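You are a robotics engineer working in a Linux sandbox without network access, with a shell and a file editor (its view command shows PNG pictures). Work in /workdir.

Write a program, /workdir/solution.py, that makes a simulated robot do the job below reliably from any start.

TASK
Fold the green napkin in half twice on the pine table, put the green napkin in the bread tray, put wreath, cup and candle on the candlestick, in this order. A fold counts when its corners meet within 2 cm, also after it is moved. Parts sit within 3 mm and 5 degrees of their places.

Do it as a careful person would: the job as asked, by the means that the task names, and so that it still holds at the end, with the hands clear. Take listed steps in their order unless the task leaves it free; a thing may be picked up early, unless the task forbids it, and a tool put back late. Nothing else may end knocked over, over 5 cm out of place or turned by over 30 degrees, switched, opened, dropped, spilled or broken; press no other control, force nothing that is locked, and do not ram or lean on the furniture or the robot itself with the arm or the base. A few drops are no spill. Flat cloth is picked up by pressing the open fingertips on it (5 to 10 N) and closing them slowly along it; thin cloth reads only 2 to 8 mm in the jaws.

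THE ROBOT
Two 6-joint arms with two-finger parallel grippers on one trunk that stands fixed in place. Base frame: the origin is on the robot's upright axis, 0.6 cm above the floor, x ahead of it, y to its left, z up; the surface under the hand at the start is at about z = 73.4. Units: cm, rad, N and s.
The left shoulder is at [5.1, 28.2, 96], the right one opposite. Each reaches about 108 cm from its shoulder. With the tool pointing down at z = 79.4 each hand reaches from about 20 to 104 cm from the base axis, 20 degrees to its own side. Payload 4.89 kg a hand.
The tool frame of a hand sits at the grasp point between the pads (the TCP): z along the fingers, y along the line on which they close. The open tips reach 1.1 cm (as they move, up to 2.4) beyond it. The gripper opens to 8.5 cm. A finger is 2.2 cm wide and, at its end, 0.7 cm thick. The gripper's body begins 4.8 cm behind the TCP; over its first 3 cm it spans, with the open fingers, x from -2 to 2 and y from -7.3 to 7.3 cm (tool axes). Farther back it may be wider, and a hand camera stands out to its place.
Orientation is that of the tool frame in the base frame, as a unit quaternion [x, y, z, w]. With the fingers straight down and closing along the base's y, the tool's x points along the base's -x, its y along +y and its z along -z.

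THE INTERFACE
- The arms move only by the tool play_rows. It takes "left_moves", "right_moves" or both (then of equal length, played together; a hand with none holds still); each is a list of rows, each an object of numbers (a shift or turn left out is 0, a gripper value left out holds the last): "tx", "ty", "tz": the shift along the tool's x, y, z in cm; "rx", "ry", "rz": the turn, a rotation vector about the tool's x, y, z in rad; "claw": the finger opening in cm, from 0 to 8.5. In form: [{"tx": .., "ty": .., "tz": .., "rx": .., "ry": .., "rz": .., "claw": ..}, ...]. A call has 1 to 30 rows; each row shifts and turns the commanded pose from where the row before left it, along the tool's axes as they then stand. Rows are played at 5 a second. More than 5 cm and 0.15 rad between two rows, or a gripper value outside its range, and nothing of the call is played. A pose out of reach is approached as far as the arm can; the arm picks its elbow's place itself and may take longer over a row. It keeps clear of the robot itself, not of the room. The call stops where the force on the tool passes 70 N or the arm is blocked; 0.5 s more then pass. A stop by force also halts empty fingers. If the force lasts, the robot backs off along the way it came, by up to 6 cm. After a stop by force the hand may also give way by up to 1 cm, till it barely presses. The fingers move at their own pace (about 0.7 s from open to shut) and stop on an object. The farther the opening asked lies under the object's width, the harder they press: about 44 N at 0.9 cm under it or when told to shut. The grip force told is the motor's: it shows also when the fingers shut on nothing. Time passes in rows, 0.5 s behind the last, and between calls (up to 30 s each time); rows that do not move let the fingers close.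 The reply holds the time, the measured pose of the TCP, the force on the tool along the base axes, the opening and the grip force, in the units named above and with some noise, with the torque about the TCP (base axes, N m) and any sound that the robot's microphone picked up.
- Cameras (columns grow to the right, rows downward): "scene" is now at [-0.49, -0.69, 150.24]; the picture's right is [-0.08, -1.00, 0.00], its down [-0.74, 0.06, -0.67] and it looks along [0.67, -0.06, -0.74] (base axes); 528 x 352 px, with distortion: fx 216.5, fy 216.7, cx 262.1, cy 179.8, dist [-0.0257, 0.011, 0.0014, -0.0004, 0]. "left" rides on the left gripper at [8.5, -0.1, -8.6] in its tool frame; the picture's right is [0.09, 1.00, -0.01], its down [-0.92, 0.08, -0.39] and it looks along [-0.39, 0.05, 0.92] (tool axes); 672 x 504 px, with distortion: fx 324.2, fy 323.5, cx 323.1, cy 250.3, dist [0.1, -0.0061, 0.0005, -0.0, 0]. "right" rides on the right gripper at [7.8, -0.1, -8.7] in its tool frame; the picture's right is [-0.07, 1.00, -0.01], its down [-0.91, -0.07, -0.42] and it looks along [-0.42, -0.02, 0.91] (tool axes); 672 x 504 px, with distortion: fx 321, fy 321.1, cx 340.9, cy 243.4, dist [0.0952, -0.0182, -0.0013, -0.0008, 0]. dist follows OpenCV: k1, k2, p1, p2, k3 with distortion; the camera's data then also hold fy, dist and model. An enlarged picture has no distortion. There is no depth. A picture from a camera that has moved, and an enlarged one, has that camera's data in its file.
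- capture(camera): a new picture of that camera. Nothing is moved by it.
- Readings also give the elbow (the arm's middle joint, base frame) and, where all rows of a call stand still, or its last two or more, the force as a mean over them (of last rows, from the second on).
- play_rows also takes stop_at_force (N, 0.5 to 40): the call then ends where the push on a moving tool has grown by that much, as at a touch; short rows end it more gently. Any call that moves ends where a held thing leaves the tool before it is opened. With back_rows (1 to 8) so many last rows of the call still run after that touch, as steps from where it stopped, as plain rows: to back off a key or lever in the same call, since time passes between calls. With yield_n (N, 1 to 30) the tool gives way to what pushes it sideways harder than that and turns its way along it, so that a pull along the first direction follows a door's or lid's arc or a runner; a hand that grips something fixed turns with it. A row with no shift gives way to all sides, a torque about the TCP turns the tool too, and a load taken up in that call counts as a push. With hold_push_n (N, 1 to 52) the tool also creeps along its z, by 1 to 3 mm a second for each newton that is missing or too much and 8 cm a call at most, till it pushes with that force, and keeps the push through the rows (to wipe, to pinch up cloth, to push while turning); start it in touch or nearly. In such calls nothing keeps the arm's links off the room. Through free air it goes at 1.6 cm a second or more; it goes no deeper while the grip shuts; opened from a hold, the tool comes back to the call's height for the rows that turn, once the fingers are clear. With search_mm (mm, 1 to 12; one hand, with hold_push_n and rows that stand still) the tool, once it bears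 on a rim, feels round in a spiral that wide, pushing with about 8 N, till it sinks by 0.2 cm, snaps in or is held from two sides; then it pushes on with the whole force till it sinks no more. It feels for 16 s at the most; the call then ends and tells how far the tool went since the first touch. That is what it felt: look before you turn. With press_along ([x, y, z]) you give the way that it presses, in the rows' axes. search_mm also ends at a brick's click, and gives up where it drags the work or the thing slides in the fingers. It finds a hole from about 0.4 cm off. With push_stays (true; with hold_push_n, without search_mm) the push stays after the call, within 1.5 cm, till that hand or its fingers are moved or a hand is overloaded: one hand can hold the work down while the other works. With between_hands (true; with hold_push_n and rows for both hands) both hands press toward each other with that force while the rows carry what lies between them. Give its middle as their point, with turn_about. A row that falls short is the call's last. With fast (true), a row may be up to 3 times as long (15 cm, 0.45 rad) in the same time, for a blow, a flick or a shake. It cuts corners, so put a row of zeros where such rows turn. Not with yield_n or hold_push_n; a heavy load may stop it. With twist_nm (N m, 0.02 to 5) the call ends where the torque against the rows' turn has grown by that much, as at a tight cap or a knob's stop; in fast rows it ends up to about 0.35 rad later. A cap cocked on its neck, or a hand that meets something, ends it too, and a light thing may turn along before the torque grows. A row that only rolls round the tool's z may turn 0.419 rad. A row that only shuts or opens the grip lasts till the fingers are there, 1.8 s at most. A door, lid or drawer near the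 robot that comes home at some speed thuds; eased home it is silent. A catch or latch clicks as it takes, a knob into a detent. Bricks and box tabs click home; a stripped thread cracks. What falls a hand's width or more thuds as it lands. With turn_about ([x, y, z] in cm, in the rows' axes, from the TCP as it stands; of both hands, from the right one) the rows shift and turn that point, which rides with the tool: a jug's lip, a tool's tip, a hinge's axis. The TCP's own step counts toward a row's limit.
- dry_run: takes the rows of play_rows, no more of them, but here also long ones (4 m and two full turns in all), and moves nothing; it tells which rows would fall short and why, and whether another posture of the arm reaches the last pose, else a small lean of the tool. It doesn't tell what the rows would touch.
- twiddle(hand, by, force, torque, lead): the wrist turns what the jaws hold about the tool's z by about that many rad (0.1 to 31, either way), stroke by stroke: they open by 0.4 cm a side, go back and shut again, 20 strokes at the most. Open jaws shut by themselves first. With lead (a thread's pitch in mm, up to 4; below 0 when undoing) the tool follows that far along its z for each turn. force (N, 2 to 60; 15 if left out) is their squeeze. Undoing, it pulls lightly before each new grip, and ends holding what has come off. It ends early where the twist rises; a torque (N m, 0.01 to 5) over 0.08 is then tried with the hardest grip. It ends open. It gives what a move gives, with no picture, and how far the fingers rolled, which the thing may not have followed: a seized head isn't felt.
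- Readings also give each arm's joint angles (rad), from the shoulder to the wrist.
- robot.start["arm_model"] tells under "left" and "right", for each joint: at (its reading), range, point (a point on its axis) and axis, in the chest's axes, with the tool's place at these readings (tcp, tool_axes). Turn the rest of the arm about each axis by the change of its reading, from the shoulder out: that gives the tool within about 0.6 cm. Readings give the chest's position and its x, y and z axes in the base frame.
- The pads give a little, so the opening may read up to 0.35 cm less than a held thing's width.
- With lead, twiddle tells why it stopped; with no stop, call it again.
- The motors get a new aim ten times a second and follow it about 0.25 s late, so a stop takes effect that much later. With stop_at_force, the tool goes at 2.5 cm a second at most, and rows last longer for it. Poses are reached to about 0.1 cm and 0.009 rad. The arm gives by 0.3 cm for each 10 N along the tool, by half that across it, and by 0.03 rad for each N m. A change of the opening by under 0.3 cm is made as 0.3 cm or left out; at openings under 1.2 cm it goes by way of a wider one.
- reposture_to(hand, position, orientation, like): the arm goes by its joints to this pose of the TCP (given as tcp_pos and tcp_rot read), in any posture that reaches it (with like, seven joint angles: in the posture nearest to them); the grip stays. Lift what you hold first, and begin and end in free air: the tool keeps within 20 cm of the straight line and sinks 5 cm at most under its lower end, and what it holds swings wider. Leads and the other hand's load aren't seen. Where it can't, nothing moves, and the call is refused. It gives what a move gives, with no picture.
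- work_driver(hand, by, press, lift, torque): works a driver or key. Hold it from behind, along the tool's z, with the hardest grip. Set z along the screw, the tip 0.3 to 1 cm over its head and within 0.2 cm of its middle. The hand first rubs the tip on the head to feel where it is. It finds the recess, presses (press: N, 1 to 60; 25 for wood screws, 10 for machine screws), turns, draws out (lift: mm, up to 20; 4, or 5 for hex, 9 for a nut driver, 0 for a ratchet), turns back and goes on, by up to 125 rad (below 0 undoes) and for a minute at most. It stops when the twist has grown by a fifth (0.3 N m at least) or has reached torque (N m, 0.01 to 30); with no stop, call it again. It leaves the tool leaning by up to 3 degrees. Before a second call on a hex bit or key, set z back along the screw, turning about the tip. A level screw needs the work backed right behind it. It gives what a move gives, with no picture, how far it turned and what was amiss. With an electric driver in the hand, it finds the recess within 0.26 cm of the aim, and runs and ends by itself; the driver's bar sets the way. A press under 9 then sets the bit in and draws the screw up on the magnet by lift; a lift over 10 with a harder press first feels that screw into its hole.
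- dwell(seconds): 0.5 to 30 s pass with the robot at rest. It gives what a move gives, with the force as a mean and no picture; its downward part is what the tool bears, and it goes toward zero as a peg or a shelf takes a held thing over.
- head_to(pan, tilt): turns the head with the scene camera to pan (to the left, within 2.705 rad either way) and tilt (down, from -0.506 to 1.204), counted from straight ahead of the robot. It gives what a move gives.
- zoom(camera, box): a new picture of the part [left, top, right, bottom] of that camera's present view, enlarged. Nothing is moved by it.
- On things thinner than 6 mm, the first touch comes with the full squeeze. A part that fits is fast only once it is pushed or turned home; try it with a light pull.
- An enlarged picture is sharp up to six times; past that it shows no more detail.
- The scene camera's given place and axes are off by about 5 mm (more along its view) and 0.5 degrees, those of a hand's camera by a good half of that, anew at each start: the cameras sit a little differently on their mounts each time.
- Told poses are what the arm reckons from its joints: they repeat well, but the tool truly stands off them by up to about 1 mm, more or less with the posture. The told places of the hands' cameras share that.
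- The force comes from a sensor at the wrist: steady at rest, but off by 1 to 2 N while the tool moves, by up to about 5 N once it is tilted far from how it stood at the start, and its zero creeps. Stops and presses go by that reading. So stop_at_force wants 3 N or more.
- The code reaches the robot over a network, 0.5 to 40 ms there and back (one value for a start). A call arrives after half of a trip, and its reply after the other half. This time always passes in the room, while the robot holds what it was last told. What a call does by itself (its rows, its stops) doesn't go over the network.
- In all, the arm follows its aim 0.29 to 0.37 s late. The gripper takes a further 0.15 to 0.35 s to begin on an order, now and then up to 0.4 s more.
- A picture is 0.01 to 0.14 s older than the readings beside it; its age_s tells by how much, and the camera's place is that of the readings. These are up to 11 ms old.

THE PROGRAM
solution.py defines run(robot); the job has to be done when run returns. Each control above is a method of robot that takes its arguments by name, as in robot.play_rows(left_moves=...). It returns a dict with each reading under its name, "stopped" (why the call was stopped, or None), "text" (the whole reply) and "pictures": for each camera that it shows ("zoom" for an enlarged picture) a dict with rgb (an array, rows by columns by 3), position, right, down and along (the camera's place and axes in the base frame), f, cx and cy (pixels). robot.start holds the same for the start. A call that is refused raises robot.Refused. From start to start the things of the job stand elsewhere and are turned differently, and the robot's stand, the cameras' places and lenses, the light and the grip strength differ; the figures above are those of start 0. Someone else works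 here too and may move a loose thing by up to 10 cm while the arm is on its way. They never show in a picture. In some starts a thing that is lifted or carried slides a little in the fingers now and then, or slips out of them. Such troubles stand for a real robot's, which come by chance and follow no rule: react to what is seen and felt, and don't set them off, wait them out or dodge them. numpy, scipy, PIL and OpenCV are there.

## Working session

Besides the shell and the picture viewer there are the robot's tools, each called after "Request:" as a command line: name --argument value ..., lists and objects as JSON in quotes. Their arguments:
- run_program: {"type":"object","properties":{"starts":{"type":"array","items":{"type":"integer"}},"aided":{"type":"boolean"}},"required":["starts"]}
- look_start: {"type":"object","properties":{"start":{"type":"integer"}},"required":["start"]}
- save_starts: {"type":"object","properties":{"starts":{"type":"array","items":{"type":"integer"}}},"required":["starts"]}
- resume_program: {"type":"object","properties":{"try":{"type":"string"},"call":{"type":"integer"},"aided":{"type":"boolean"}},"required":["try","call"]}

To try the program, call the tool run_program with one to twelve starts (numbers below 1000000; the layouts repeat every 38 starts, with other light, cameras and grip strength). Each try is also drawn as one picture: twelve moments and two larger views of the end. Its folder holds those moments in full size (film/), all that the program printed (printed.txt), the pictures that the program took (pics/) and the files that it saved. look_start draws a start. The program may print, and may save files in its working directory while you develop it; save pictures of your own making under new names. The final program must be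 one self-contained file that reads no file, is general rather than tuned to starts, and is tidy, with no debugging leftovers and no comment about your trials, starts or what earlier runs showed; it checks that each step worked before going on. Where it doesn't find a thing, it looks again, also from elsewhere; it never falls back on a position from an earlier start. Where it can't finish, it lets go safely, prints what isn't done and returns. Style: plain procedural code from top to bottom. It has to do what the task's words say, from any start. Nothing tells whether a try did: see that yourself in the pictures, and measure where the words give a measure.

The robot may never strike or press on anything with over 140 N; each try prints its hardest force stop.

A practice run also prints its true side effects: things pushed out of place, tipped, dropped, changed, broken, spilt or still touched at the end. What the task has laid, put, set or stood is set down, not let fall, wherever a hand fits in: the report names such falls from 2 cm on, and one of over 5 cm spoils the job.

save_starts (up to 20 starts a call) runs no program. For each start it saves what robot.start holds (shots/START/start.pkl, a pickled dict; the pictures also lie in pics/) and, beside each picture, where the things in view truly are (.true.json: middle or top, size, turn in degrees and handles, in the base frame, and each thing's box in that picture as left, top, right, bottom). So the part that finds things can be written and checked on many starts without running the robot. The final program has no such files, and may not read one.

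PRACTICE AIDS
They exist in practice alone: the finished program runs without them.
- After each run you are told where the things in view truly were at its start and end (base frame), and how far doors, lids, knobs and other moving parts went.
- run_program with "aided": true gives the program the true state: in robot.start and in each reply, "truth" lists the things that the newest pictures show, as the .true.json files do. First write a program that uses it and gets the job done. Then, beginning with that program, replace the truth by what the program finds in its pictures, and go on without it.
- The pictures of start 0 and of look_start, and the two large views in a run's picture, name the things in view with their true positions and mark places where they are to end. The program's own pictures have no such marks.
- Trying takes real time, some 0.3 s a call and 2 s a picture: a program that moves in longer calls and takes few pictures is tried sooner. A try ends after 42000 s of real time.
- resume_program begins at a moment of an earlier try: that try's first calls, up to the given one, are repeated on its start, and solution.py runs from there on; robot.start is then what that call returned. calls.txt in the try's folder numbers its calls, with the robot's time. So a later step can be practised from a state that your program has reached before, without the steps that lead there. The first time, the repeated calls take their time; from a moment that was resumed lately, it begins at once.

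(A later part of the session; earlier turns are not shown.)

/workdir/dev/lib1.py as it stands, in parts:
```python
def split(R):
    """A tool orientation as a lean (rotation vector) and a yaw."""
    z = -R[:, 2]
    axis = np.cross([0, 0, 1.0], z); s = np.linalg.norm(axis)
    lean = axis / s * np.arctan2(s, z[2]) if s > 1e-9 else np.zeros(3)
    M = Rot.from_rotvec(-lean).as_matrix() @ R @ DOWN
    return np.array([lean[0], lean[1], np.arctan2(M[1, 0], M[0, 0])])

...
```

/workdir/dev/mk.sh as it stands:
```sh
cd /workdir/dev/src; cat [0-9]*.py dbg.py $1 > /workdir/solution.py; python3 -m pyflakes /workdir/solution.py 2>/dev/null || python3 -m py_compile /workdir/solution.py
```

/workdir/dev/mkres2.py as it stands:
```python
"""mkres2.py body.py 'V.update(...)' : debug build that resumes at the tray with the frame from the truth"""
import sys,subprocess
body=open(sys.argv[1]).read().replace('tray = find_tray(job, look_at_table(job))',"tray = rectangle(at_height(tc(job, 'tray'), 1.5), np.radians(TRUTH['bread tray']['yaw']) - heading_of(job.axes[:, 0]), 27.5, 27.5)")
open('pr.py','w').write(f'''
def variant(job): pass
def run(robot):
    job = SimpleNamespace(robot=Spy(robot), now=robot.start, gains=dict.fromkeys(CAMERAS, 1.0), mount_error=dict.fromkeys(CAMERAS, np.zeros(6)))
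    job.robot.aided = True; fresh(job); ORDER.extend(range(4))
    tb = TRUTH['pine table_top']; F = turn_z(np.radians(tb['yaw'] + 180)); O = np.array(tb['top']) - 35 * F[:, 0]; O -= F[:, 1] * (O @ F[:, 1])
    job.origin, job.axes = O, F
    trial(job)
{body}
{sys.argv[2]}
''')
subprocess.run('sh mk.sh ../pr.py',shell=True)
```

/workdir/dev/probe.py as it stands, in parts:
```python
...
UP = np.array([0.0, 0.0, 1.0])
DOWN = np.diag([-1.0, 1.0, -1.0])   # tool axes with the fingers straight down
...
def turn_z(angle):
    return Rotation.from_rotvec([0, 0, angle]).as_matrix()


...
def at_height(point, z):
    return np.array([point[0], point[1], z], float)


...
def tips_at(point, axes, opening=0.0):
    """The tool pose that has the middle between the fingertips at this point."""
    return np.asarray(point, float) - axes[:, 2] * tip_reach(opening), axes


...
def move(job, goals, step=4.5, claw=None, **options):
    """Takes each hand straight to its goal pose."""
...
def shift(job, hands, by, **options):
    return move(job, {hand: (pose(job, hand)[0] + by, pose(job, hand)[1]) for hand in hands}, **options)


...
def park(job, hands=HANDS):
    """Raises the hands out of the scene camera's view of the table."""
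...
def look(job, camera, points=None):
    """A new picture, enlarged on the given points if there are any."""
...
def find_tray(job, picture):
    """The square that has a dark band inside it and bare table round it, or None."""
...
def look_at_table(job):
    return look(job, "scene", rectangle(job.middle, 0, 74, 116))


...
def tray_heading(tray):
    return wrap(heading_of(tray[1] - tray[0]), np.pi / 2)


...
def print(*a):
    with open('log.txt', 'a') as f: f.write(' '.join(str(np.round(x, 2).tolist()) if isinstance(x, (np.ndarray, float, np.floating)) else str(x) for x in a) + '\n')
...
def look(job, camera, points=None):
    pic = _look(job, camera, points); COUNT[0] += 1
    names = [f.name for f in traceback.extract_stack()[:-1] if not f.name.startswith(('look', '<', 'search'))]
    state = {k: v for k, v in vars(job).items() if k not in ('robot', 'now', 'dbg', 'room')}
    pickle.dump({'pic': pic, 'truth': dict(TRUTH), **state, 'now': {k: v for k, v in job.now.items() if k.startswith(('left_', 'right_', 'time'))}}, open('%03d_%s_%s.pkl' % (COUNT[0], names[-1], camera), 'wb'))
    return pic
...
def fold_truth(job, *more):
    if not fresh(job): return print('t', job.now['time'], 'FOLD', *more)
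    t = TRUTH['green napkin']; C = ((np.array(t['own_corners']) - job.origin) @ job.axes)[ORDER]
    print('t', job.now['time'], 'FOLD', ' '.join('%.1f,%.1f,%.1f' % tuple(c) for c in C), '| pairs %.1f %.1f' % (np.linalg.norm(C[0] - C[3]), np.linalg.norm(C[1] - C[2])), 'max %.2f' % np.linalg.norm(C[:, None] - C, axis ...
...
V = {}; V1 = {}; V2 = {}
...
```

```bash
cd /workdir/dev; tail -9 ../runs/082_start2018/calls.txt | tr '\n' ';'; tail -8 ../runs/059_start1976/calls.txt | tr '\n' ';'; cat > b10.py <<'E'
def trial(job):
    tray = find_tray(job, look_at_table(job))
    frame = turn_z(tray_heading(tray))
    fold_truth(job, 'before')
    for spot in V['pats']:
        axes = frame @ turn_z(np.pi / 4) @ DOWN
        point = at_height(tray.mean(axis=0), 0) + frame @ [spot[0], spot[1], 0]
        move(job, {"right": tips_at(point + 7 * UP, axes)}, claw=0)
        shift(job, ["right"], -6.6 * UP, step=0.4, stop_at_force=4)
        fold_truth(job, 'down', spot)
        shift(job, ["right"], 6 * UP, step=1)
        fold_truth(job, 'up', spot)
    park(job); look(job, 'scene', tray); fold_truth(job, 'end')
E
python3 mkres2.py b10.py "TRUTH['pine table_top'] = {'top': [72.6, -49.7, 73.4], 'yaw': -178.0}; V.update(pats=[(-6, 6.5), (0, 6.5), (6, 6.5), (-6, 0), (-6, 6.5)])"
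```

```text
225 281.9 s capture;226 281.9 s capture;227 284.4 s play_rows;228 284.4 s capture;229 284.5 s capture;230 285.6 s play_rows;231 288.7 s play_rows;232 288.8 s capture;233 288.8 s zoom;192 178.4 s capture;193 180.8 s play_rows;194 180.9 s capture;195 180.9 s capture;196 181.9 s play_rows;197 185.1 s play_rows;198 185.1 s capture;199 185.1 s zoom;
```

Request:
resume_program --try "082_start2018" --call 232 --aided true

```text
start 2018: the program crashed; ended at 289 s after 1 calls; force stops 0; side effects: none; picture: runs/083_start2018/film.png
truly, at the start (base frame, cm): green napkin middle [62.1, -0.1, 73.4], its own corners [[42.8, 20.6, 73.4], [41.4, -19.4, 73.4], [81.4, -20.8, 73.4], [82.8, 19.2, 73.4]], 100% lying open; pine table top [72.6, -49.7, 73.4], turned -178.0 degrees; bread tray top [61.0, -36.7, 74.0], turned -81.0 degrees; brass candlestick middle [83.7, 31.4, 78.3], turned 25.0 degrees; leaf wreath middle [59.7, 28.1, 74.2], turned 120.0 degrees; drip cup middle [70.2, 39.7, 74.2], turned -25.0 degrees; red candle middle [45.3, 30.3, 74.8], turned 101.0 degrees; candle rest middle [45.3, 30.7, 73.9], turned -79.0 degrees
truly, at the end (base frame, cm): green napkin middle [60.6, -37.9, 74.9], its own corners [[51.7, -30.4, 75.9], [52.7, -29.8, 75.9], [51.4, -29.7, 74.5], [51.0, -30.6, 76.4]], 23% lying open; pine table top [72.6, -49.7, 73.4], turned -178.0 degrees; bread tray top [61.2, -38.3, 74.0], turned -82.0 degrees; brass candlestick middle [83.7, 31.4, 78.3], turned 25.0 degrees; leaf wreath middle [59.7, 28.1, 74.2], turned 120.0 degrees; drip cup middle [70.2, 39.7, 74.2], turned -25.0 degrees; red candle middle [45.3, 30.3, 74.8], turned 101.0 degrees
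Traceback (most recent call last):
  File "solution.py", line 1521, in run
    trial(job)
    ~~~~~^^^^^
  File "solution.py", line 1523, in trial
    tray = rectangle(at_height(tc(job, 'tray'), 1.5), np.radians(TRUTH['bread tray']['yaw']) - heading_of(job.axes[:, 0]), 27.5, 27.5)
                               ~~^^^^^^^^^^^^^
  File "solution.py", line 1482, in tc
    def tc(job, name): return (np.array(TRUTH[FULL[name]]['centre']) - job.origin) @ job.axes
                                        ~~~~~^^^^^^^^^^^^
KeyError: 'bread tray'
```

```bash
cd /workdir; cp dev/final_083.py solution.py; d=$(ls -d runs/* | tail -1); cut -c1-220 $d/log.txt
```

```text
cut: runs/083_start2018/log.txt: No such file or directory
```

```bash
cd /workdir/dev; echo "TRUTH['pine table_top'] = {'top': [72.6, -49.7, 73.4], 'yaw': -178.0}; TRUTH['bread tray'] = {'centre': [61.2, -38.3, 74.6], 'yaw': -82}" > f2018.txt; python3 mkres2.py b10.py "$(cat f2018.txt); V.update(pats=[(-6, 6.5), (0, 6.5), (6, 6.5), (-6, 0), (-6, 6.5)])"
```

```text
(no output)
```

Request:
resume_program --try "082_start2018" --call 232 --aided true

```text
start 2018: the program ran to its end; ended at 331 s after 30 calls; force stops 0; side effects: none; picture: runs/084_start2018/film.png
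truly, at the start (base frame, cm): green napkin middle [62.1, -0.1, 73.4], its own corners [[42.8, 20.6, 73.4], [41.4, -19.4, 73.4], [81.4, -20.8, 73.4], [82.8, 19.2, 73.4]], 100% lying open; pine table top [72.6, -49.7, 73.4], turned -178.0 degrees; bread tray top [61.0, -36.7, 74.0], turned -81.0 degrees; brass candlestick middle [83.7, 31.4, 78.3], turned 25.0 degrees; leaf wreath middle [59.7, 28.1, 74.2], turned 120.0 degrees; drip cup middle [70.2, 39.7, 74.2], turned -25.0 degrees; red candle middle [45.3, 30.3, 74.8], turned 101.0 degrees; candle rest middle [45.3, 30.7, 73.9], turned -79.0 degrees
truly, at the end (base frame, cm): green napkin middle [60.6, -37.8, 74.6], its own corners [[51.6, -30.4, 74.3], [52.7, -29.6, 74.1], [51.2, -29.7, 74.4], [51.0, -30.6, 75.4]], 24% lying open; pine table top [72.6, -49.7, 73.4], turned -178.0 degrees; bread tray top [61.2, -38.3, 74.0], turned -82.0 degrees; brass candlestick middle [83.7, 31.4, 78.3], turned 25.0 degrees; leaf wreath middle [59.7, 28.1, 74.2], turned 120.0 degrees; drip cup middle [70.2, 39.7, 74.2], turned -25.0 degrees; red candle middle [45.3, 30.3, 74.8], turned 101.0 degrees
```

```bash
cd /workdir; cp dev/final_083.py solution.py; d=$(ls -d runs/* | tail -1); cut -c1-220 $d/log.txt
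```

```text
t 288.8 FOLD 14.8,-32.2,2.5 15.8,-31.6,2.5 14.5,-31.5,1.1 14.1,-32.4,3.0 | pairs 0.9 1.9 max 2.14 top 4.9 before
t 296.3 FOLD 14.8,-32.1,0.7 15.7,-31.5,0.7 14.4,-31.4,0.6 14.2,-32.2,1.6 | pairs 1.1 1.3 max 1.88 top 4.8 down (-6, 6.5)
t 298.2 FOLD 14.8,-32.1,1.1 15.8,-31.4,0.9 14.4,-31.4,0.9 14.1,-32.3,2.3 | pairs 1.4 1.4 max 2.38 top 4.9 up (-6, 6.5)
t 303.5 FOLD 14.7,-32.2,1.1 15.7,-31.4,0.8 14.3,-31.5,1.1 14.2,-32.4,2.0 | pairs 1.0 1.4 max 2.17 top 5.0 down (0, 6.5)
t 305.4 FOLD 14.7,-32.2,1.0 15.7,-31.4,0.8 14.3,-31.5,1.1 14.1,-32.4,2.1 | pairs 1.3 1.4 max 2.29 top 4.9 up (0, 6.5)
t 310.7 FOLD 14.7,-32.2,1.1 15.8,-31.4,0.8 14.3,-31.5,1.2 14.1,-32.4,2.1 | pairs 1.2 1.6 max 2.36 top 5.0 down (6, 6.5)
t 312.6 FOLD 14.7,-32.2,1.1 15.7,-31.4,0.8 14.3,-31.5,1.1 14.1,-32.4,2.1 | pairs 1.2 1.4 max 2.29 top 4.9 up (6, 6.5)
t 318.4 FOLD 14.7,-32.2,1.0 15.7,-31.4,0.9 14.3,-31.5,1.0 14.0,-32.5,2.0 | pairs 1.3 1.4 max 2.30 top 5.1 down (-6, 0)
t 320.3 FOLD 14.7,-32.2,1.1 15.8,-31.4,0.8 14.3,-31.5,1.1 14.1,-32.4,2.0 | pairs 1.1 1.5 max 2.31 top 4.9 up (-6, 0)
t 325.7 FOLD 14.7,-32.2,0.8 15.8,-31.4,0.7 14.3,-31.5,0.6 14.1,-32.4,1.9 | pairs 1.3 1.5 max 2.31 top 4.9 down (-6, 6.5)
t 327.6 FOLD 14.7,-32.2,0.9 15.8,-31.4,0.7 14.3,-31.5,1.0 14.1,-32.4,2.0 | pairs 1.3 1.5 max 2.36 top 4.9 up (-6, 6.5)
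t 330.8 FOLD 14.7,-32.2,0.9 15.8,-31.4,0.7 14.3,-31.5,1.0 14.1,-32.4,2.0 | pairs 1.3 1.5 max 2.36 top 4.9 end
```

```bash
cd /workdir; cmp solution.py dev/final_083.py && echo "solution = final_083"; grep -nE "DBG|truth|open\(|pickle|print\(" solution.py
```

```text
solution = final_083
1400:        print(f"Stopped because {trouble}. Not done: {', '.join(name for name, _ in steps)}.")
```

Request:
run_program --starts '[2012,910056,2023,2024,2025,2026,2027,2028,2029,2030,2031,2032]'

```text
start 2012: the program ran to its end; ended at 296 s after 308 calls; force stops 0; side effects: none; picture: runs/085_start2012/film.png
truly, at the start (base frame, cm): green napkin middle [69.2, 2.9, 74.3], its own corners [[50.1, 23.7, 74.3], [48.4, -16.3, 74.3], [88.3, -18.0, 74.3], [90.0, 22.0, 74.3]], 100% lying open; pine table top [76.6, -46.8, 74.2], turned 177.0 degrees; bread tray top [76.2, -32.4, 74.8], turned -92.0 degrees; brass candlestick middle [81.9, 39.5, 79.1], turned -111.0 degrees; leaf wreath middle [67.9, 39.0, 75.0], turned 23.0 degrees; drip cup middle [68.5, 29.6, 75.0], turned -82.0 degrees; red candle middle [54.9, 37.0, 75.6], turned -83.0 degrees; candle rest middle [54.8, 36.9, 74.8], turned -44.0 degrees; bread tray middle [76.2, -32.4, 75.5], turned -92.0 degrees
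truly, at the end (base frame, cm): green napkin middle [76.4, -32.1, 75.8], its own corners [[68.7, -23.7, 76.7], [68.5, -23.4, 76.7], [68.2, -23.3, 76.4], [68.5, -23.7, 76.8]], 23% lying open; pine table top [76.6, -46.8, 74.2], turned 177.0 degrees; bread tray top [76.2, -32.4, 74.8], turned -92.0 degrees; brass candlestick middle [81.9, 39.5, 79.1], turned -111.0 degrees; leaf wreath middle [81.8, 39.4, 76.0], turned 23.0 degrees; drip cup middle [82.0, 39.5, 82.3], turned -82.0 degrees; red candle middle [81.9, 39.5, 88.8], turned -54.0 degrees
truly, parts that move: door lever turns from 0 (shut) to 40 (open) degrees: -0 at the start, -0 to -0 on the way, -0 at the end

start 910056: the program ran to its end; ended at 407 s after 360 calls; force stops 0; side effects: none; picture: runs/085_start910056/film.png
truly, at the start (base frame, cm): green napkin middle [58.7, -5.6, 73.1], its own corners [[40.5, 16.0, 73.1], [37.1, -23.8, 73.1], [77.0, -27.2, 73.1], [80.3, 12.7, 73.1]], 100% lying open; pine table top [66.8, -55.3, 73.1], turned 178.0 degrees; bread tray top [56.2, -39.8, 73.7], turned -93.0 degrees; brass candlestick middle [77.5, 28.2, 77.8], turned 179.0 degrees; leaf wreath middle [57.9, 29.9, 73.8], turned -81.0 degrees; drip cup middle [60.4, 19.6, 73.8], turned -85.0 degrees; red candle middle [40.4, 30.0, 74.4], turned 159.0 degrees; candle rest middle [40.9, 31.0, 73.6], turned -69.0 degrees; bread tray middle [56.2, -39.8, 74.3], turned -93.0 degrees
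truly, at the end (base frame, cm): green napkin middle [55.4, -41.4, 74.2], its own corners [[48.5, -32.3, 74.2], [48.0, -32.2, 74.1], [47.2, -32.4, 73.7], [48.1, -32.4, 74.1]], 25% lying open; pine table top [66.8, -55.3, 73.1], turned 178.0 degrees; bread tray top [56.6, -41.8, 73.7], turned -93.0 degrees; brass candlestick middle [77.5, 28.2, 77.8], turned 179.0 degrees; leaf wreath middle [77.6, 28.2, 74.8], turned -81.0 degrees; drip cup middle [77.5, 28.2, 80.8], turned -87.0 degrees; red candle middle [77.4, 28.2, 86.9], turned -62.0 degrees
truly, parts that move: door lever turns from 0 (shut) to 40 (open) degrees: -0 at the start, -0 to -0 on the way, -0 at the end

start 2023: the program ran to its end; ended at 300 s after 314 calls; force stops 0; side effects: none; picture: runs/085_start2023/film.png
truly, at the start (base frame, cm): green napkin middle [59.6, 4.9, 74.7], its own corners [[39.3, 24.5, 74.7], [40.0, -15.4, 74.7], [80.0, -14.7, 74.7], [79.3, 25.3, 74.7]], 100% lying open; pine table top [67.2, -43.9, 74.7], turned -179.0 degrees; bread tray top [50.0, -32.1, 75.3], turned -93.0 degrees; brass candlestick middle [76.0, 36.7, 79.6], turned -103.0 degrees; leaf wreath middle [57.9, 42.6, 75.5], turned -82.0 degrees; drip cup middle [57.1, 32.0, 75.5], turned 77.0 degrees; red candle middle [43.5, 38.2, 76.1], turned -163.0 degrees; candle rest middle [43.3, 38.6, 75.2], turned -73.0 degrees; bread tray middle [50.0, -32.1, 75.9], turned -93.0 degrees
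truly, at the end (base frame, cm): green napkin middle [49.6, -31.2, 76.2], its own corners [[42.4, -22.9, 78.2], [42.6, -22.7, 78.1], [41.9, -22.3, 78.3], [42.0, -22.7, 78.2]], 23% lying open; pine table top [67.2, -43.9, 74.7], turned -179.0 degrees; bread tray top [50.0, -32.1, 75.3], turned -93.0 degrees; brass candlestick middle [76.0, 36.7, 79.6], turned -103.0 degrees; leaf wreath middle [76.0, 36.7, 76.5], turned -82.0 degrees; drip cup middle [76.0, 36.8, 82.7], turned 78.0 degrees; red candle middle [75.9, 36.7, 89.2], turned -52.0 degrees; bread tray middle [50.0, -32.1, 75.9], turned -93.0 degrees
truly, parts that move: door lever turns from 0 (shut) to 40 (open) degrees: -0 at the start, -0 to -0 on the way, -0 at the end

start 2024: the program ran to its end; ended at 345 s after 320 calls; force stops 0; side effects: none; picture: runs/085_start2024/film.png
truly, at the start (base frame, cm): green napkin middle [63.7, 0.3, 74.1], its own corners [[43.5, 20.0, 74.1], [43.9, -19.9, 74.1], [83.9, -19.5, 74.1], [83.5, 20.5, 74.1]], 100% lying open; pine table top [71.1, -51.1, 74.1], turned -180.0 degrees; bread tray top [65.4, -37.8, 74.7], turned -85.0 degrees; brass candlestick middle [85.3, 33.8, 78.7], turned -99.0 degrees; leaf wreath middle [57.7, 35.7, 74.8], turned -79.0 degrees; drip cup middle [53.8, 23.9, 74.8], turned -99.0 degrees; red candle middle [45.7, 30.3, 75.3], turned 59.0 degrees; candle rest middle [45.9, 31.2, 74.6], turned -73.0 degrees; bread tray middle [65.4, -37.8, 75.3], turned -85.0 degrees
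truly, at the end (base frame, cm): green napkin middle [64.7, -37.1, 75.2], its own corners [[56.0, -29.6, 76.3], [56.3, -29.2, 76.2], [55.0, -29.4, 76.0], [55.6, -29.9, 76.4]], 25% lying open; pine table top [71.1, -51.1, 74.1], turned -180.0 degrees; bread tray top [65.4, -37.8, 74.7], turned -85.0 degrees; brass candlestick middle [85.3, 33.8, 78.7], turned -99.0 degrees; leaf wreath middle [85.2, 33.7, 75.7], turned -78.0 degrees; drip cup middle [85.4, 33.9, 81.7], turned -99.0 degrees; red candle middle [85.3, 33.7, 87.8], turned -49.0 degrees
truly, parts that move: door lever turns from 0 (shut) to 40 (open) degrees: -0 at the start, -0 to -0 on the way, -0 at the end

start 2025: the program ran to its end; ended at 456 s after 356 calls; force stops 0; side effects: none; picture: runs/085_start2025/film.png
truly, at the start (base frame, cm): green napkin middle [57.2, -4.5, 73.6], its own corners [[37.5, 15.8, 73.6], [36.9, -24.2, 73.6], [76.7, -24.8, 74.1], [77.5, 15.2, 73.6]], 100% lying open; pine table top [68.6, -53.3, 73.6], turned -177.0 degrees; bread tray top [65.1, -40.2, 74.2], turned -77.0 degrees; brass candlestick middle [70.5, 27.7, 78.4], turned 99.0 degrees; leaf wreath middle [47.0, 27.6, 74.4], turned -167.0 degrees; drip cup middle [60.9, 24.7, 74.4], turned -110.0 degrees; red candle middle [35.4, 27.8, 75.0], turned -164.0 degrees; bread tray middle [65.1, -40.2, 74.9], turned -77.0 degrees; candle rest middle [35.3, 28.1, 74.1], turned -74.0 degrees
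truly, at the end (base frame, cm): green napkin middle [64.3, -42.0, 75.0], its own corners [[55.5, -35.6, 75.9], [54.3, -35.6, 76.0], [55.5, -35.4, 75.7], [55.0, -36.0, 76.0]], 24% lying open; pine table top [68.6, -53.3, 73.6], turned -177.0 degrees; bread tray top [65.4, -42.9, 74.2], turned -77.0 degrees; brass candlestick middle [70.5, 27.7, 78.4], turned 99.0 degrees; leaf wreath middle [70.5, 27.5, 75.3], turned -167.0 degrees; drip cup middle [70.6, 27.6, 81.5], turned -110.0 degrees; red candle middle [70.5, 27.7, 87.9], turned -52.0 degrees
truly, parts that move: door lever turns from 0 (shut) to 40 (open) degrees: -0 at the start, -0 to -0 on the way, -0 at the end

start 2026: the program ran to its end; ended at 304 s after 313 calls; force stops 0; side effects: none; picture: runs/085_start2026/film.png
truly, at the start (base frame, cm): green napkin middle [64.5, 8.7, 74.3], its own corners [[45.0, 29.2, 74.3], [44.1, -10.8, 74.3], [84.1, -11.8, 74.3], [85.0, 28.2, 74.3]], 100% lying open; pine table top [74.9, -43.9, 74.3], turned 179.0 degrees; bread tray top [68.5, -30.4, 74.9], turned -90.0 degrees; brass candlestick middle [88.9, 40.5, 79.0], turned 21.0 degrees; leaf wreath middle [61.1, 34.8, 75.0], turned 1.0 degrees; drip cup middle [74.9, 42.2, 75.0], turned 166.0 degrees; red candle middle [51.1, 36.0, 75.6], turned -171.0 degrees; candle rest middle [51.0, 36.3, 74.8], turned -80.0 degrees; bread tray middle [68.5, -30.4, 75.6], turned -90.0 degrees
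truly, at the end (base frame, cm): green napkin middle [68.1, -30.3, 75.7], its own corners [[60.0, -21.8, 76.5], [60.4, -21.9, 76.2], [60.3, -21.5, 76.2], [59.8, -22.2, 76.4]], 23% lying open; pine table top [74.9, -43.9, 74.3], turned 179.0 degrees; bread tray top [68.5, -30.4, 74.9], turned -90.0 degrees; brass candlestick middle [88.9, 40.5, 79.0], turned 21.0 degrees; leaf wreath middle [89.0, 40.6, 76.0], turned 1.0 degrees; drip cup middle [88.9, 40.5, 82.0], turned 166.0 degrees; red candle middle [88.9, 40.5, 88.2], turned -54.0 degrees
truly, parts that move: door lever turns from 0 (shut) to 40 (open) degrees: -0 at the start, -0 to -0 on the way, -0 at the end

start 2027: the program ran to its end; ended at 305 s after 324 calls; force stops 0; side effects: none; picture: runs/085_start2027/film.png
truly, at the start (base frame, cm): green napkin middle [77.2, 5.5, 73.2], its own corners [[55.3, 23.5, 73.2], [59.2, -16.3, 73.2], [99.0, -12.5, 73.2], [95.2, 27.3, 73.2]], 100% lying open; pine table top [85.3, -43.6, 73.2], turned -176.0 degrees; bread tray top [76.9, -29.5, 73.8], turned -85.0 degrees; brass candlestick middle [88.4, 36.5, 77.8], turned 124.0 degrees; leaf wreath middle [64.1, 41.2, 73.9], turned -77.0 degrees; drip cup middle [65.7, 32.6, 73.9], turned -111.0 degrees; red candle middle [49.5, 36.2, 74.5], turned 89.0 degrees; candle rest middle [49.5, 36.6, 73.7], turned -91.0 degrees
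truly, at the end (base frame, cm): green napkin middle [75.9, -29.2, 74.8], its own corners [[67.6, -21.5, 76.7], [67.7, -22.4, 76.5], [66.9, -22.3, 76.7], [67.4, -21.5, 76.8]], 23% lying open; pine table top [85.3, -43.6, 73.2], turned -176.0 degrees; bread tray top [76.9, -29.5, 73.8], turned -85.0 degrees; brass candlestick middle [88.4, 36.5, 77.8], turned 124.0 degrees; leaf wreath middle [88.5, 36.6, 74.9], turned -78.0 degrees; drip cup middle [88.5, 36.5, 80.8], turned -110.0 degrees; red candle middle [88.4, 36.5, 87.0], turned -47.0 degrees
truly, parts that move: door lever turns from 0 (shut) to 40 (open) degrees: -0 at the start, -0 to -0 on the way, -0 at the end

start 2028: the program ran to its end; ended at 453 s after 359 calls; force stops 0; side effects: none; picture: runs/085_start2028/film.png
truly, at the start (base frame, cm): green napkin middle [64.3, 5.0, 73.3], its own corners [[43.7, 24.3, 73.3], [45.0, -15.6, 73.3], [84.9, -14.4, 73.3], [83.6, 25.6, 73.3]], 100% lying open; pine table top [74.3, -44.5, 73.3], turned 179.0 degrees; bread tray top [69.8, -31.5, 73.8], turned -99.0 degrees; brass candlestick middle [89.1, 32.9, 77.9], turned -72.0 degrees; leaf wreath middle [59.5, 36.1, 74.0], turned -85.0 degrees; drip cup middle [74.2, 30.2, 74.0], turned -152.0 degrees; red candle middle [47.0, 39.5, 74.6], turned 87.0 degrees; candle rest middle [47.0, 39.8, 73.8], turned -93.0 degrees; bread tray middle [69.8, -31.5, 74.4], turned -99.0 degrees
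truly, at the end (base frame, cm): green napkin middle [68.3, -33.1, 74.5], its own corners [[61.8, -23.3, 75.3], [63.4, -22.8, 75.3], [62.5, -22.9, 75.2], [62.7, -23.4, 75.4]], 23% lying open; pine table top [74.3, -44.5, 73.3], turned 179.0 degrees; bread tray top [69.9, -33.5, 73.8], turned -99.0 degrees; brass candlestick middle [89.1, 32.9, 77.9], turned -72.0 degrees; leaf wreath middle [89.2, 33.0, 74.9], turned -86.0 degrees; drip cup middle [89.1, 32.8, 80.9], turned -152.0 degrees; red candle middle [89.1, 32.9, 87.1], turned -46.0 degrees
truly, parts that move: door lever turns from 0 (shut) to 40 (open) degrees: -0 at the start, -0 to -0 on the way, -0 at the end

start 2029: the program ran to its end; ended at 329 s after 312 calls; force stops 0; side effects: none; picture: runs/085_start2029/film.png
truly, at the start (base frame, cm): green napkin middle [65.1, -1.2, 74.7], its own corners [[46.1, 19.8, 74.7], [44.2, -20.2, 74.7], [84.1, -22.1, 74.7], [86.1, 17.8, 74.7]], 100% lying open; pine table top [71.5, -50.3, 74.7], turned 178.0 degrees; bread tray top [67.1, -37.3, 75.3], turned -85.0 degrees; brass candlestick middle [78.3, 38.3, 79.6], turned 20.0 degrees; leaf wreath middle [61.3, 36.7, 75.5], turned 84.0 degrees; drip cup middle [62.8, 27.4, 75.5], turned 175.0 degrees; red candle middle [47.7, 33.1, 76.0], turned -11.0 degrees; bread tray middle [67.1, -37.3, 76.0], turned -85.0 degrees; candle rest middle [49.0, 33.3, 75.2], turned -155.0 degrees
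truly, at the end (base frame, cm): green napkin middle [65.4, -38.2, 75.9], its own corners [[57.0, -30.2, 75.7], [56.9, -29.5, 75.6], [56.4, -29.3, 75.3], [56.3, -30.3, 76.1]], 24% lying open; pine table top [71.5, -50.3, 74.7], turned 178.0 degrees; bread tray top [67.1, -37.3, 75.3], turned -85.0 degrees; brass candlestick middle [78.2, 38.3, 79.6], turned 19.0 degrees; leaf wreath middle [78.1, 38.2, 76.5], turned 81.0 degrees; drip cup middle [78.2, 38.3, 82.7], turned 174.0 degrees; red candle middle [78.2, 38.3, 89.1], turned -45.0 degrees
truly, parts that move: door lever turns from 0 (shut) to 40 (open) degrees: -0 at the start, -0 to -0 on the way, -0 at the end

start 2030: the program ran to its end; ended at 308 s after 305 calls; force stops 0; side effects: none; picture: runs/085_start2030/film.png
truly, at the start (base frame, cm): green napkin middle [69.9, -9.0, 75.0], its own corners [[51.0, 12.0, 75.0], [49.0, -27.9, 75.0], [88.9, -30.0, 75.0], [90.9, 10.0, 75.0]], 100% lying open; pine table top [68.0, -59.4, 75.0], turned 174.0 degrees; bread tray top [61.8, -45.6, 75.5], turned -89.0 degrees; brass candlestick middle [87.1, 24.9, 79.9], turned 179.0 degrees; leaf wreath middle [58.1, 26.3, 75.7], turned -122.0 degrees; drip cup middle [75.2, 29.0, 75.7], turned -24.0 degrees; red candle middle [48.1, 22.0, 76.3], turned -97.0 degrees; candle rest middle [48.2, 21.6, 75.5], turned -57.0 degrees; bread tray middle [61.8, -45.6, 76.2], turned -89.0 degrees
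truly, at the end (base frame, cm): green napkin middle [60.8, -44.9, 76.1], its own corners [[53.4, -36.2, 76.3], [53.2, -36.4, 76.3], [52.8, -35.7, 75.6], [52.7, -36.5, 76.3]], 25% lying open; pine table top [68.0, -59.4, 75.0], turned 174.0 degrees; bread tray top [61.8, -45.6, 75.5], turned -89.0 degrees; brass candlestick middle [87.1, 24.9, 79.9], turned 179.0 degrees; leaf wreath middle [87.0, 24.8, 76.7], turned -121.0 degrees; drip cup middle [87.2, 24.9, 83.0], turned -24.0 degrees; red candle middle [87.1, 24.9, 89.5], turned -58.0 degrees
truly, parts that move: door lever turns from 0 (shut) to 40 (open) degrees: -0 at the start, -0 to -0 on the way, -0 at the end

start 2031: the program ran to its end; ended at 315 s after 307 calls; force stops 0; side effects: none; picture: runs/085_start2031/film.png
truly, at the start (base frame, cm): green napkin middle [62.5, -3.6, 73.3], its own corners [[45.0, 18.6, 73.3], [40.3, -21.1, 73.3], [80.0, -25.8, 73.3], [84.7, 13.9, 73.3]], 100% lying open; pine table top [69.0, -55.2, 73.3], turned 174.0 degrees; bread tray top [54.7, -40.1, 73.9], turned -94.0 degrees; brass candlestick middle [90.5, 23.3, 77.9], turned -46.0 degrees; leaf wreath middle [76.5, 22.8, 74.0], turned 99.0 degrees; drip cup middle [61.7, 25.3, 74.0], turned -22.0 degrees; red candle middle [48.1, 27.9, 74.6], turned 170.0 degrees; candle rest middle [48.2, 28.3, 73.8], turned -100.0 degrees; bread tray middle [54.7, -40.1, 74.5], turned -94.0 degrees
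truly, at the end (base frame, cm): green napkin middle [54.4, -39.2, 74.5], its own corners [[47.0, -29.8, 74.1], [47.1, -30.1, 74.1], [46.7, -30.0, 74.0], [46.6, -30.7, 74.2]], 24% lying open; pine table top [69.0, -55.2, 73.3], turned 174.0 degrees; bread tray top [54.7, -40.1, 73.9], turned -94.0 degrees; brass candlestick middle [90.5, 23.3, 77.9], turned -46.0 degrees; leaf wreath middle [90.7, 23.3, 74.9], turned 99.0 degrees; drip cup middle [90.6, 23.3, 80.9], turned -22.0 degrees; red candle middle [90.5, 23.4, 87.0], turned -59.0 degrees; candle rest middle [48.2, 28.3, 73.8], turned -100.0 degrees
truly, parts that move: door lever turns from 0 (shut) to 40 (open) degrees: -0 at the start, -0 to -0 on the way, -0 at the end

start 2032: the program ran to its end; ended at 341 s after 332 calls; force stops 0; side effects: none; picture: runs/085_start2032/film.png
truly, at the start (base frame, cm): green napkin middle [64.2, -1.8, 74.1], its own corners [[45.1, 19.1, 74.1], [43.3, -20.9, 74.1], [83.3, -22.7, 74.1], [85.1, 17.3, 74.1]], 100% lying open; pine table top [69.8, -51.3, 74.0], turned 177.0 degrees; bread tray top [56.4, -36.5, 74.6], turned -95.0 degrees; brass candlestick middle [78.8, 26.4, 78.8], turned 177.0 degrees; leaf wreath middle [56.5, 38.5, 74.8], turned 56.0 degrees; drip cup middle [59.3, 25.5, 74.8], turned -88.0 degrees; red candle middle [47.2, 31.6, 75.3], turned 170.0 degrees; candle rest middle [47.8, 32.3, 74.6], turned -43.0 degrees
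truly, at the end (base frame, cm): green napkin middle [55.8, -36.6, 75.2], its own corners [[48.4, -27.6, 75.5], [48.5, -27.4, 75.1], [47.6, -27.5, 75.1], [48.2, -27.5, 75.7]], 25% lying open; pine table top [69.8, -51.3, 74.0], turned 177.0 degrees; bread tray top [56.4, -36.5, 74.6], turned -95.0 degrees; brass candlestick middle [78.7, 26.4, 78.8], turned 177.0 degrees; leaf wreath middle [78.8, 26.4, 75.8], turned 55.0 degrees; drip cup middle [78.8, 26.4, 81.9], turned -89.0 degrees; red candle middle [78.7, 26.4, 88.2], turned -64.0 degrees
```

```bash
cd /workdir; cmp solution.py dev/final_083.py && echo same; wc -l solution.py; ls runs | tail -15; python3 -c "import ast;ast.parse(open('solution.py').read());print('ok')"; grep -n "open(\|imwrite\|\.save(\|truth" solution.py | head
```

```text
same
1402 solution.py
082_start2018
083_start2018
084_start2018
085_start2012
085_start2023
085_start2024
085_start2025
085_start2026
085_start2027
085_start2028
085_start2029
085_start2030
085_start2031
085_start2032
085_start910056
ok
```

```bash
cd /workdir; ls runs/085_start2028; cat runs/085_start2028/printed.txt | tail -40
```

```text
calls.txt
film
film.png
pics
printed.txt
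solution.py
```

View /workdir/runs/085_start2028/film.png

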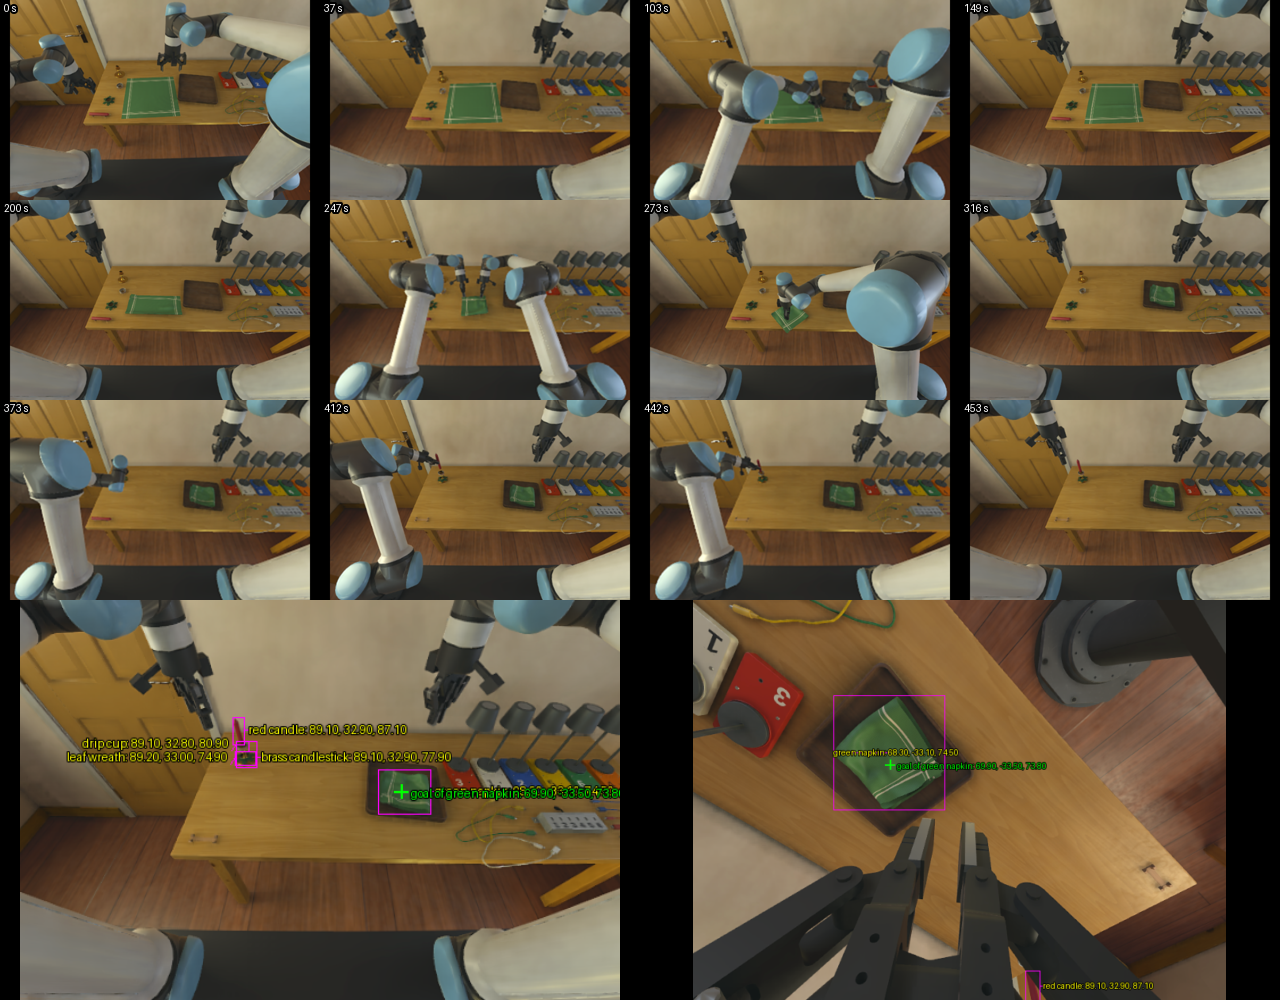

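```bash
cd /workdir; for d in runs/085_start*; do echo "== $d: $(cmp $d/solution.py solution.py && echo same-file) printed=[$(cat $d/printed.txt)]"; done; ls runs/085_start2028/film; python3 -c "
from PIL import Image
import glob
for f in sorted(glob.glob('runs/085_start2028/film/*')): print(f, Image.open(f).size)
print(Image.open('runs/085_start2028/film.png').size)"
```

```text
== runs/085_start2012: same-file printed=[]
== runs/085_start2023: same-file printed=[]
== runs/085_start2024: same-file printed=[]
== runs/085_start2025: same-file printed=[]
== runs/085_start2026: same-file printed=[]
== runs/085_start2027: same-file printed=[]
== runs/085_start2028: same-file printed=[]
== runs/085_start2029: same-file printed=[]
== runs/085_start2030: same-file printed=[]
== runs/085_start2031: same-file printed=[]
== runs/085_start2032: same-file printed=[]
== runs/085_start910056: same-file printed=[]
00_0s.png
01_37s.png
02_103s.png
03_149s.png
04_200s.png
05_247s.png
06_273s.png
07_316s.png
08_373s.png
09_412s.png
10_442s.png
11_453s.png
runs/085_start2028/film/00_0s.png (640, 400)
runs/085_start2028/film/01_37s.png (640, 400)
runs/085_start2028/film/02_103s.png (640, 400)
runs/085_start2028/film/03_149s.png (640, 400)
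runs/085_start2028/film/04_200s.png (640, 400)
runs/085_start2028/film/05_247s.png (640, 400)
runs/085_start2028/film/06_273s.png (640, 400)
runs/085_start2028/film/07_316s.png (640, 400)
runs/085_start2028/film/08_373s.png (640, 400)
runs/085_start2028/film/09_412s.png (640, 400)
runs/085_start2028/film/10_442s.png (640, 400)
runs/085_start2028/film/11_453s.png (640, 400)
(1280, 1000)
```

```bash
cd /workdir; python3 -c "
from PIL import Image, ImageDraw
import glob
ds=[d for d in sorted(glob.glob('runs/085_start*')) if not d.endswith('2028')]
for k in range(3):
    part=ds[k*4:k*4+4]
    im=Image.new('RGB',(1280,400*len(part)))
    for i,d in enumerate(part):
        im.paste(Image.open(d+'/film.png').convert('RGB').crop((0,600,1280,1000)),(0,400*i))
        ImageDraw.Draw(im).text((625,400*i+5),d.split('start')[1],fill=(255,255,255))
    im.save('dev/ends085_%d.png'%k)
"
```

```text
(no output)
```

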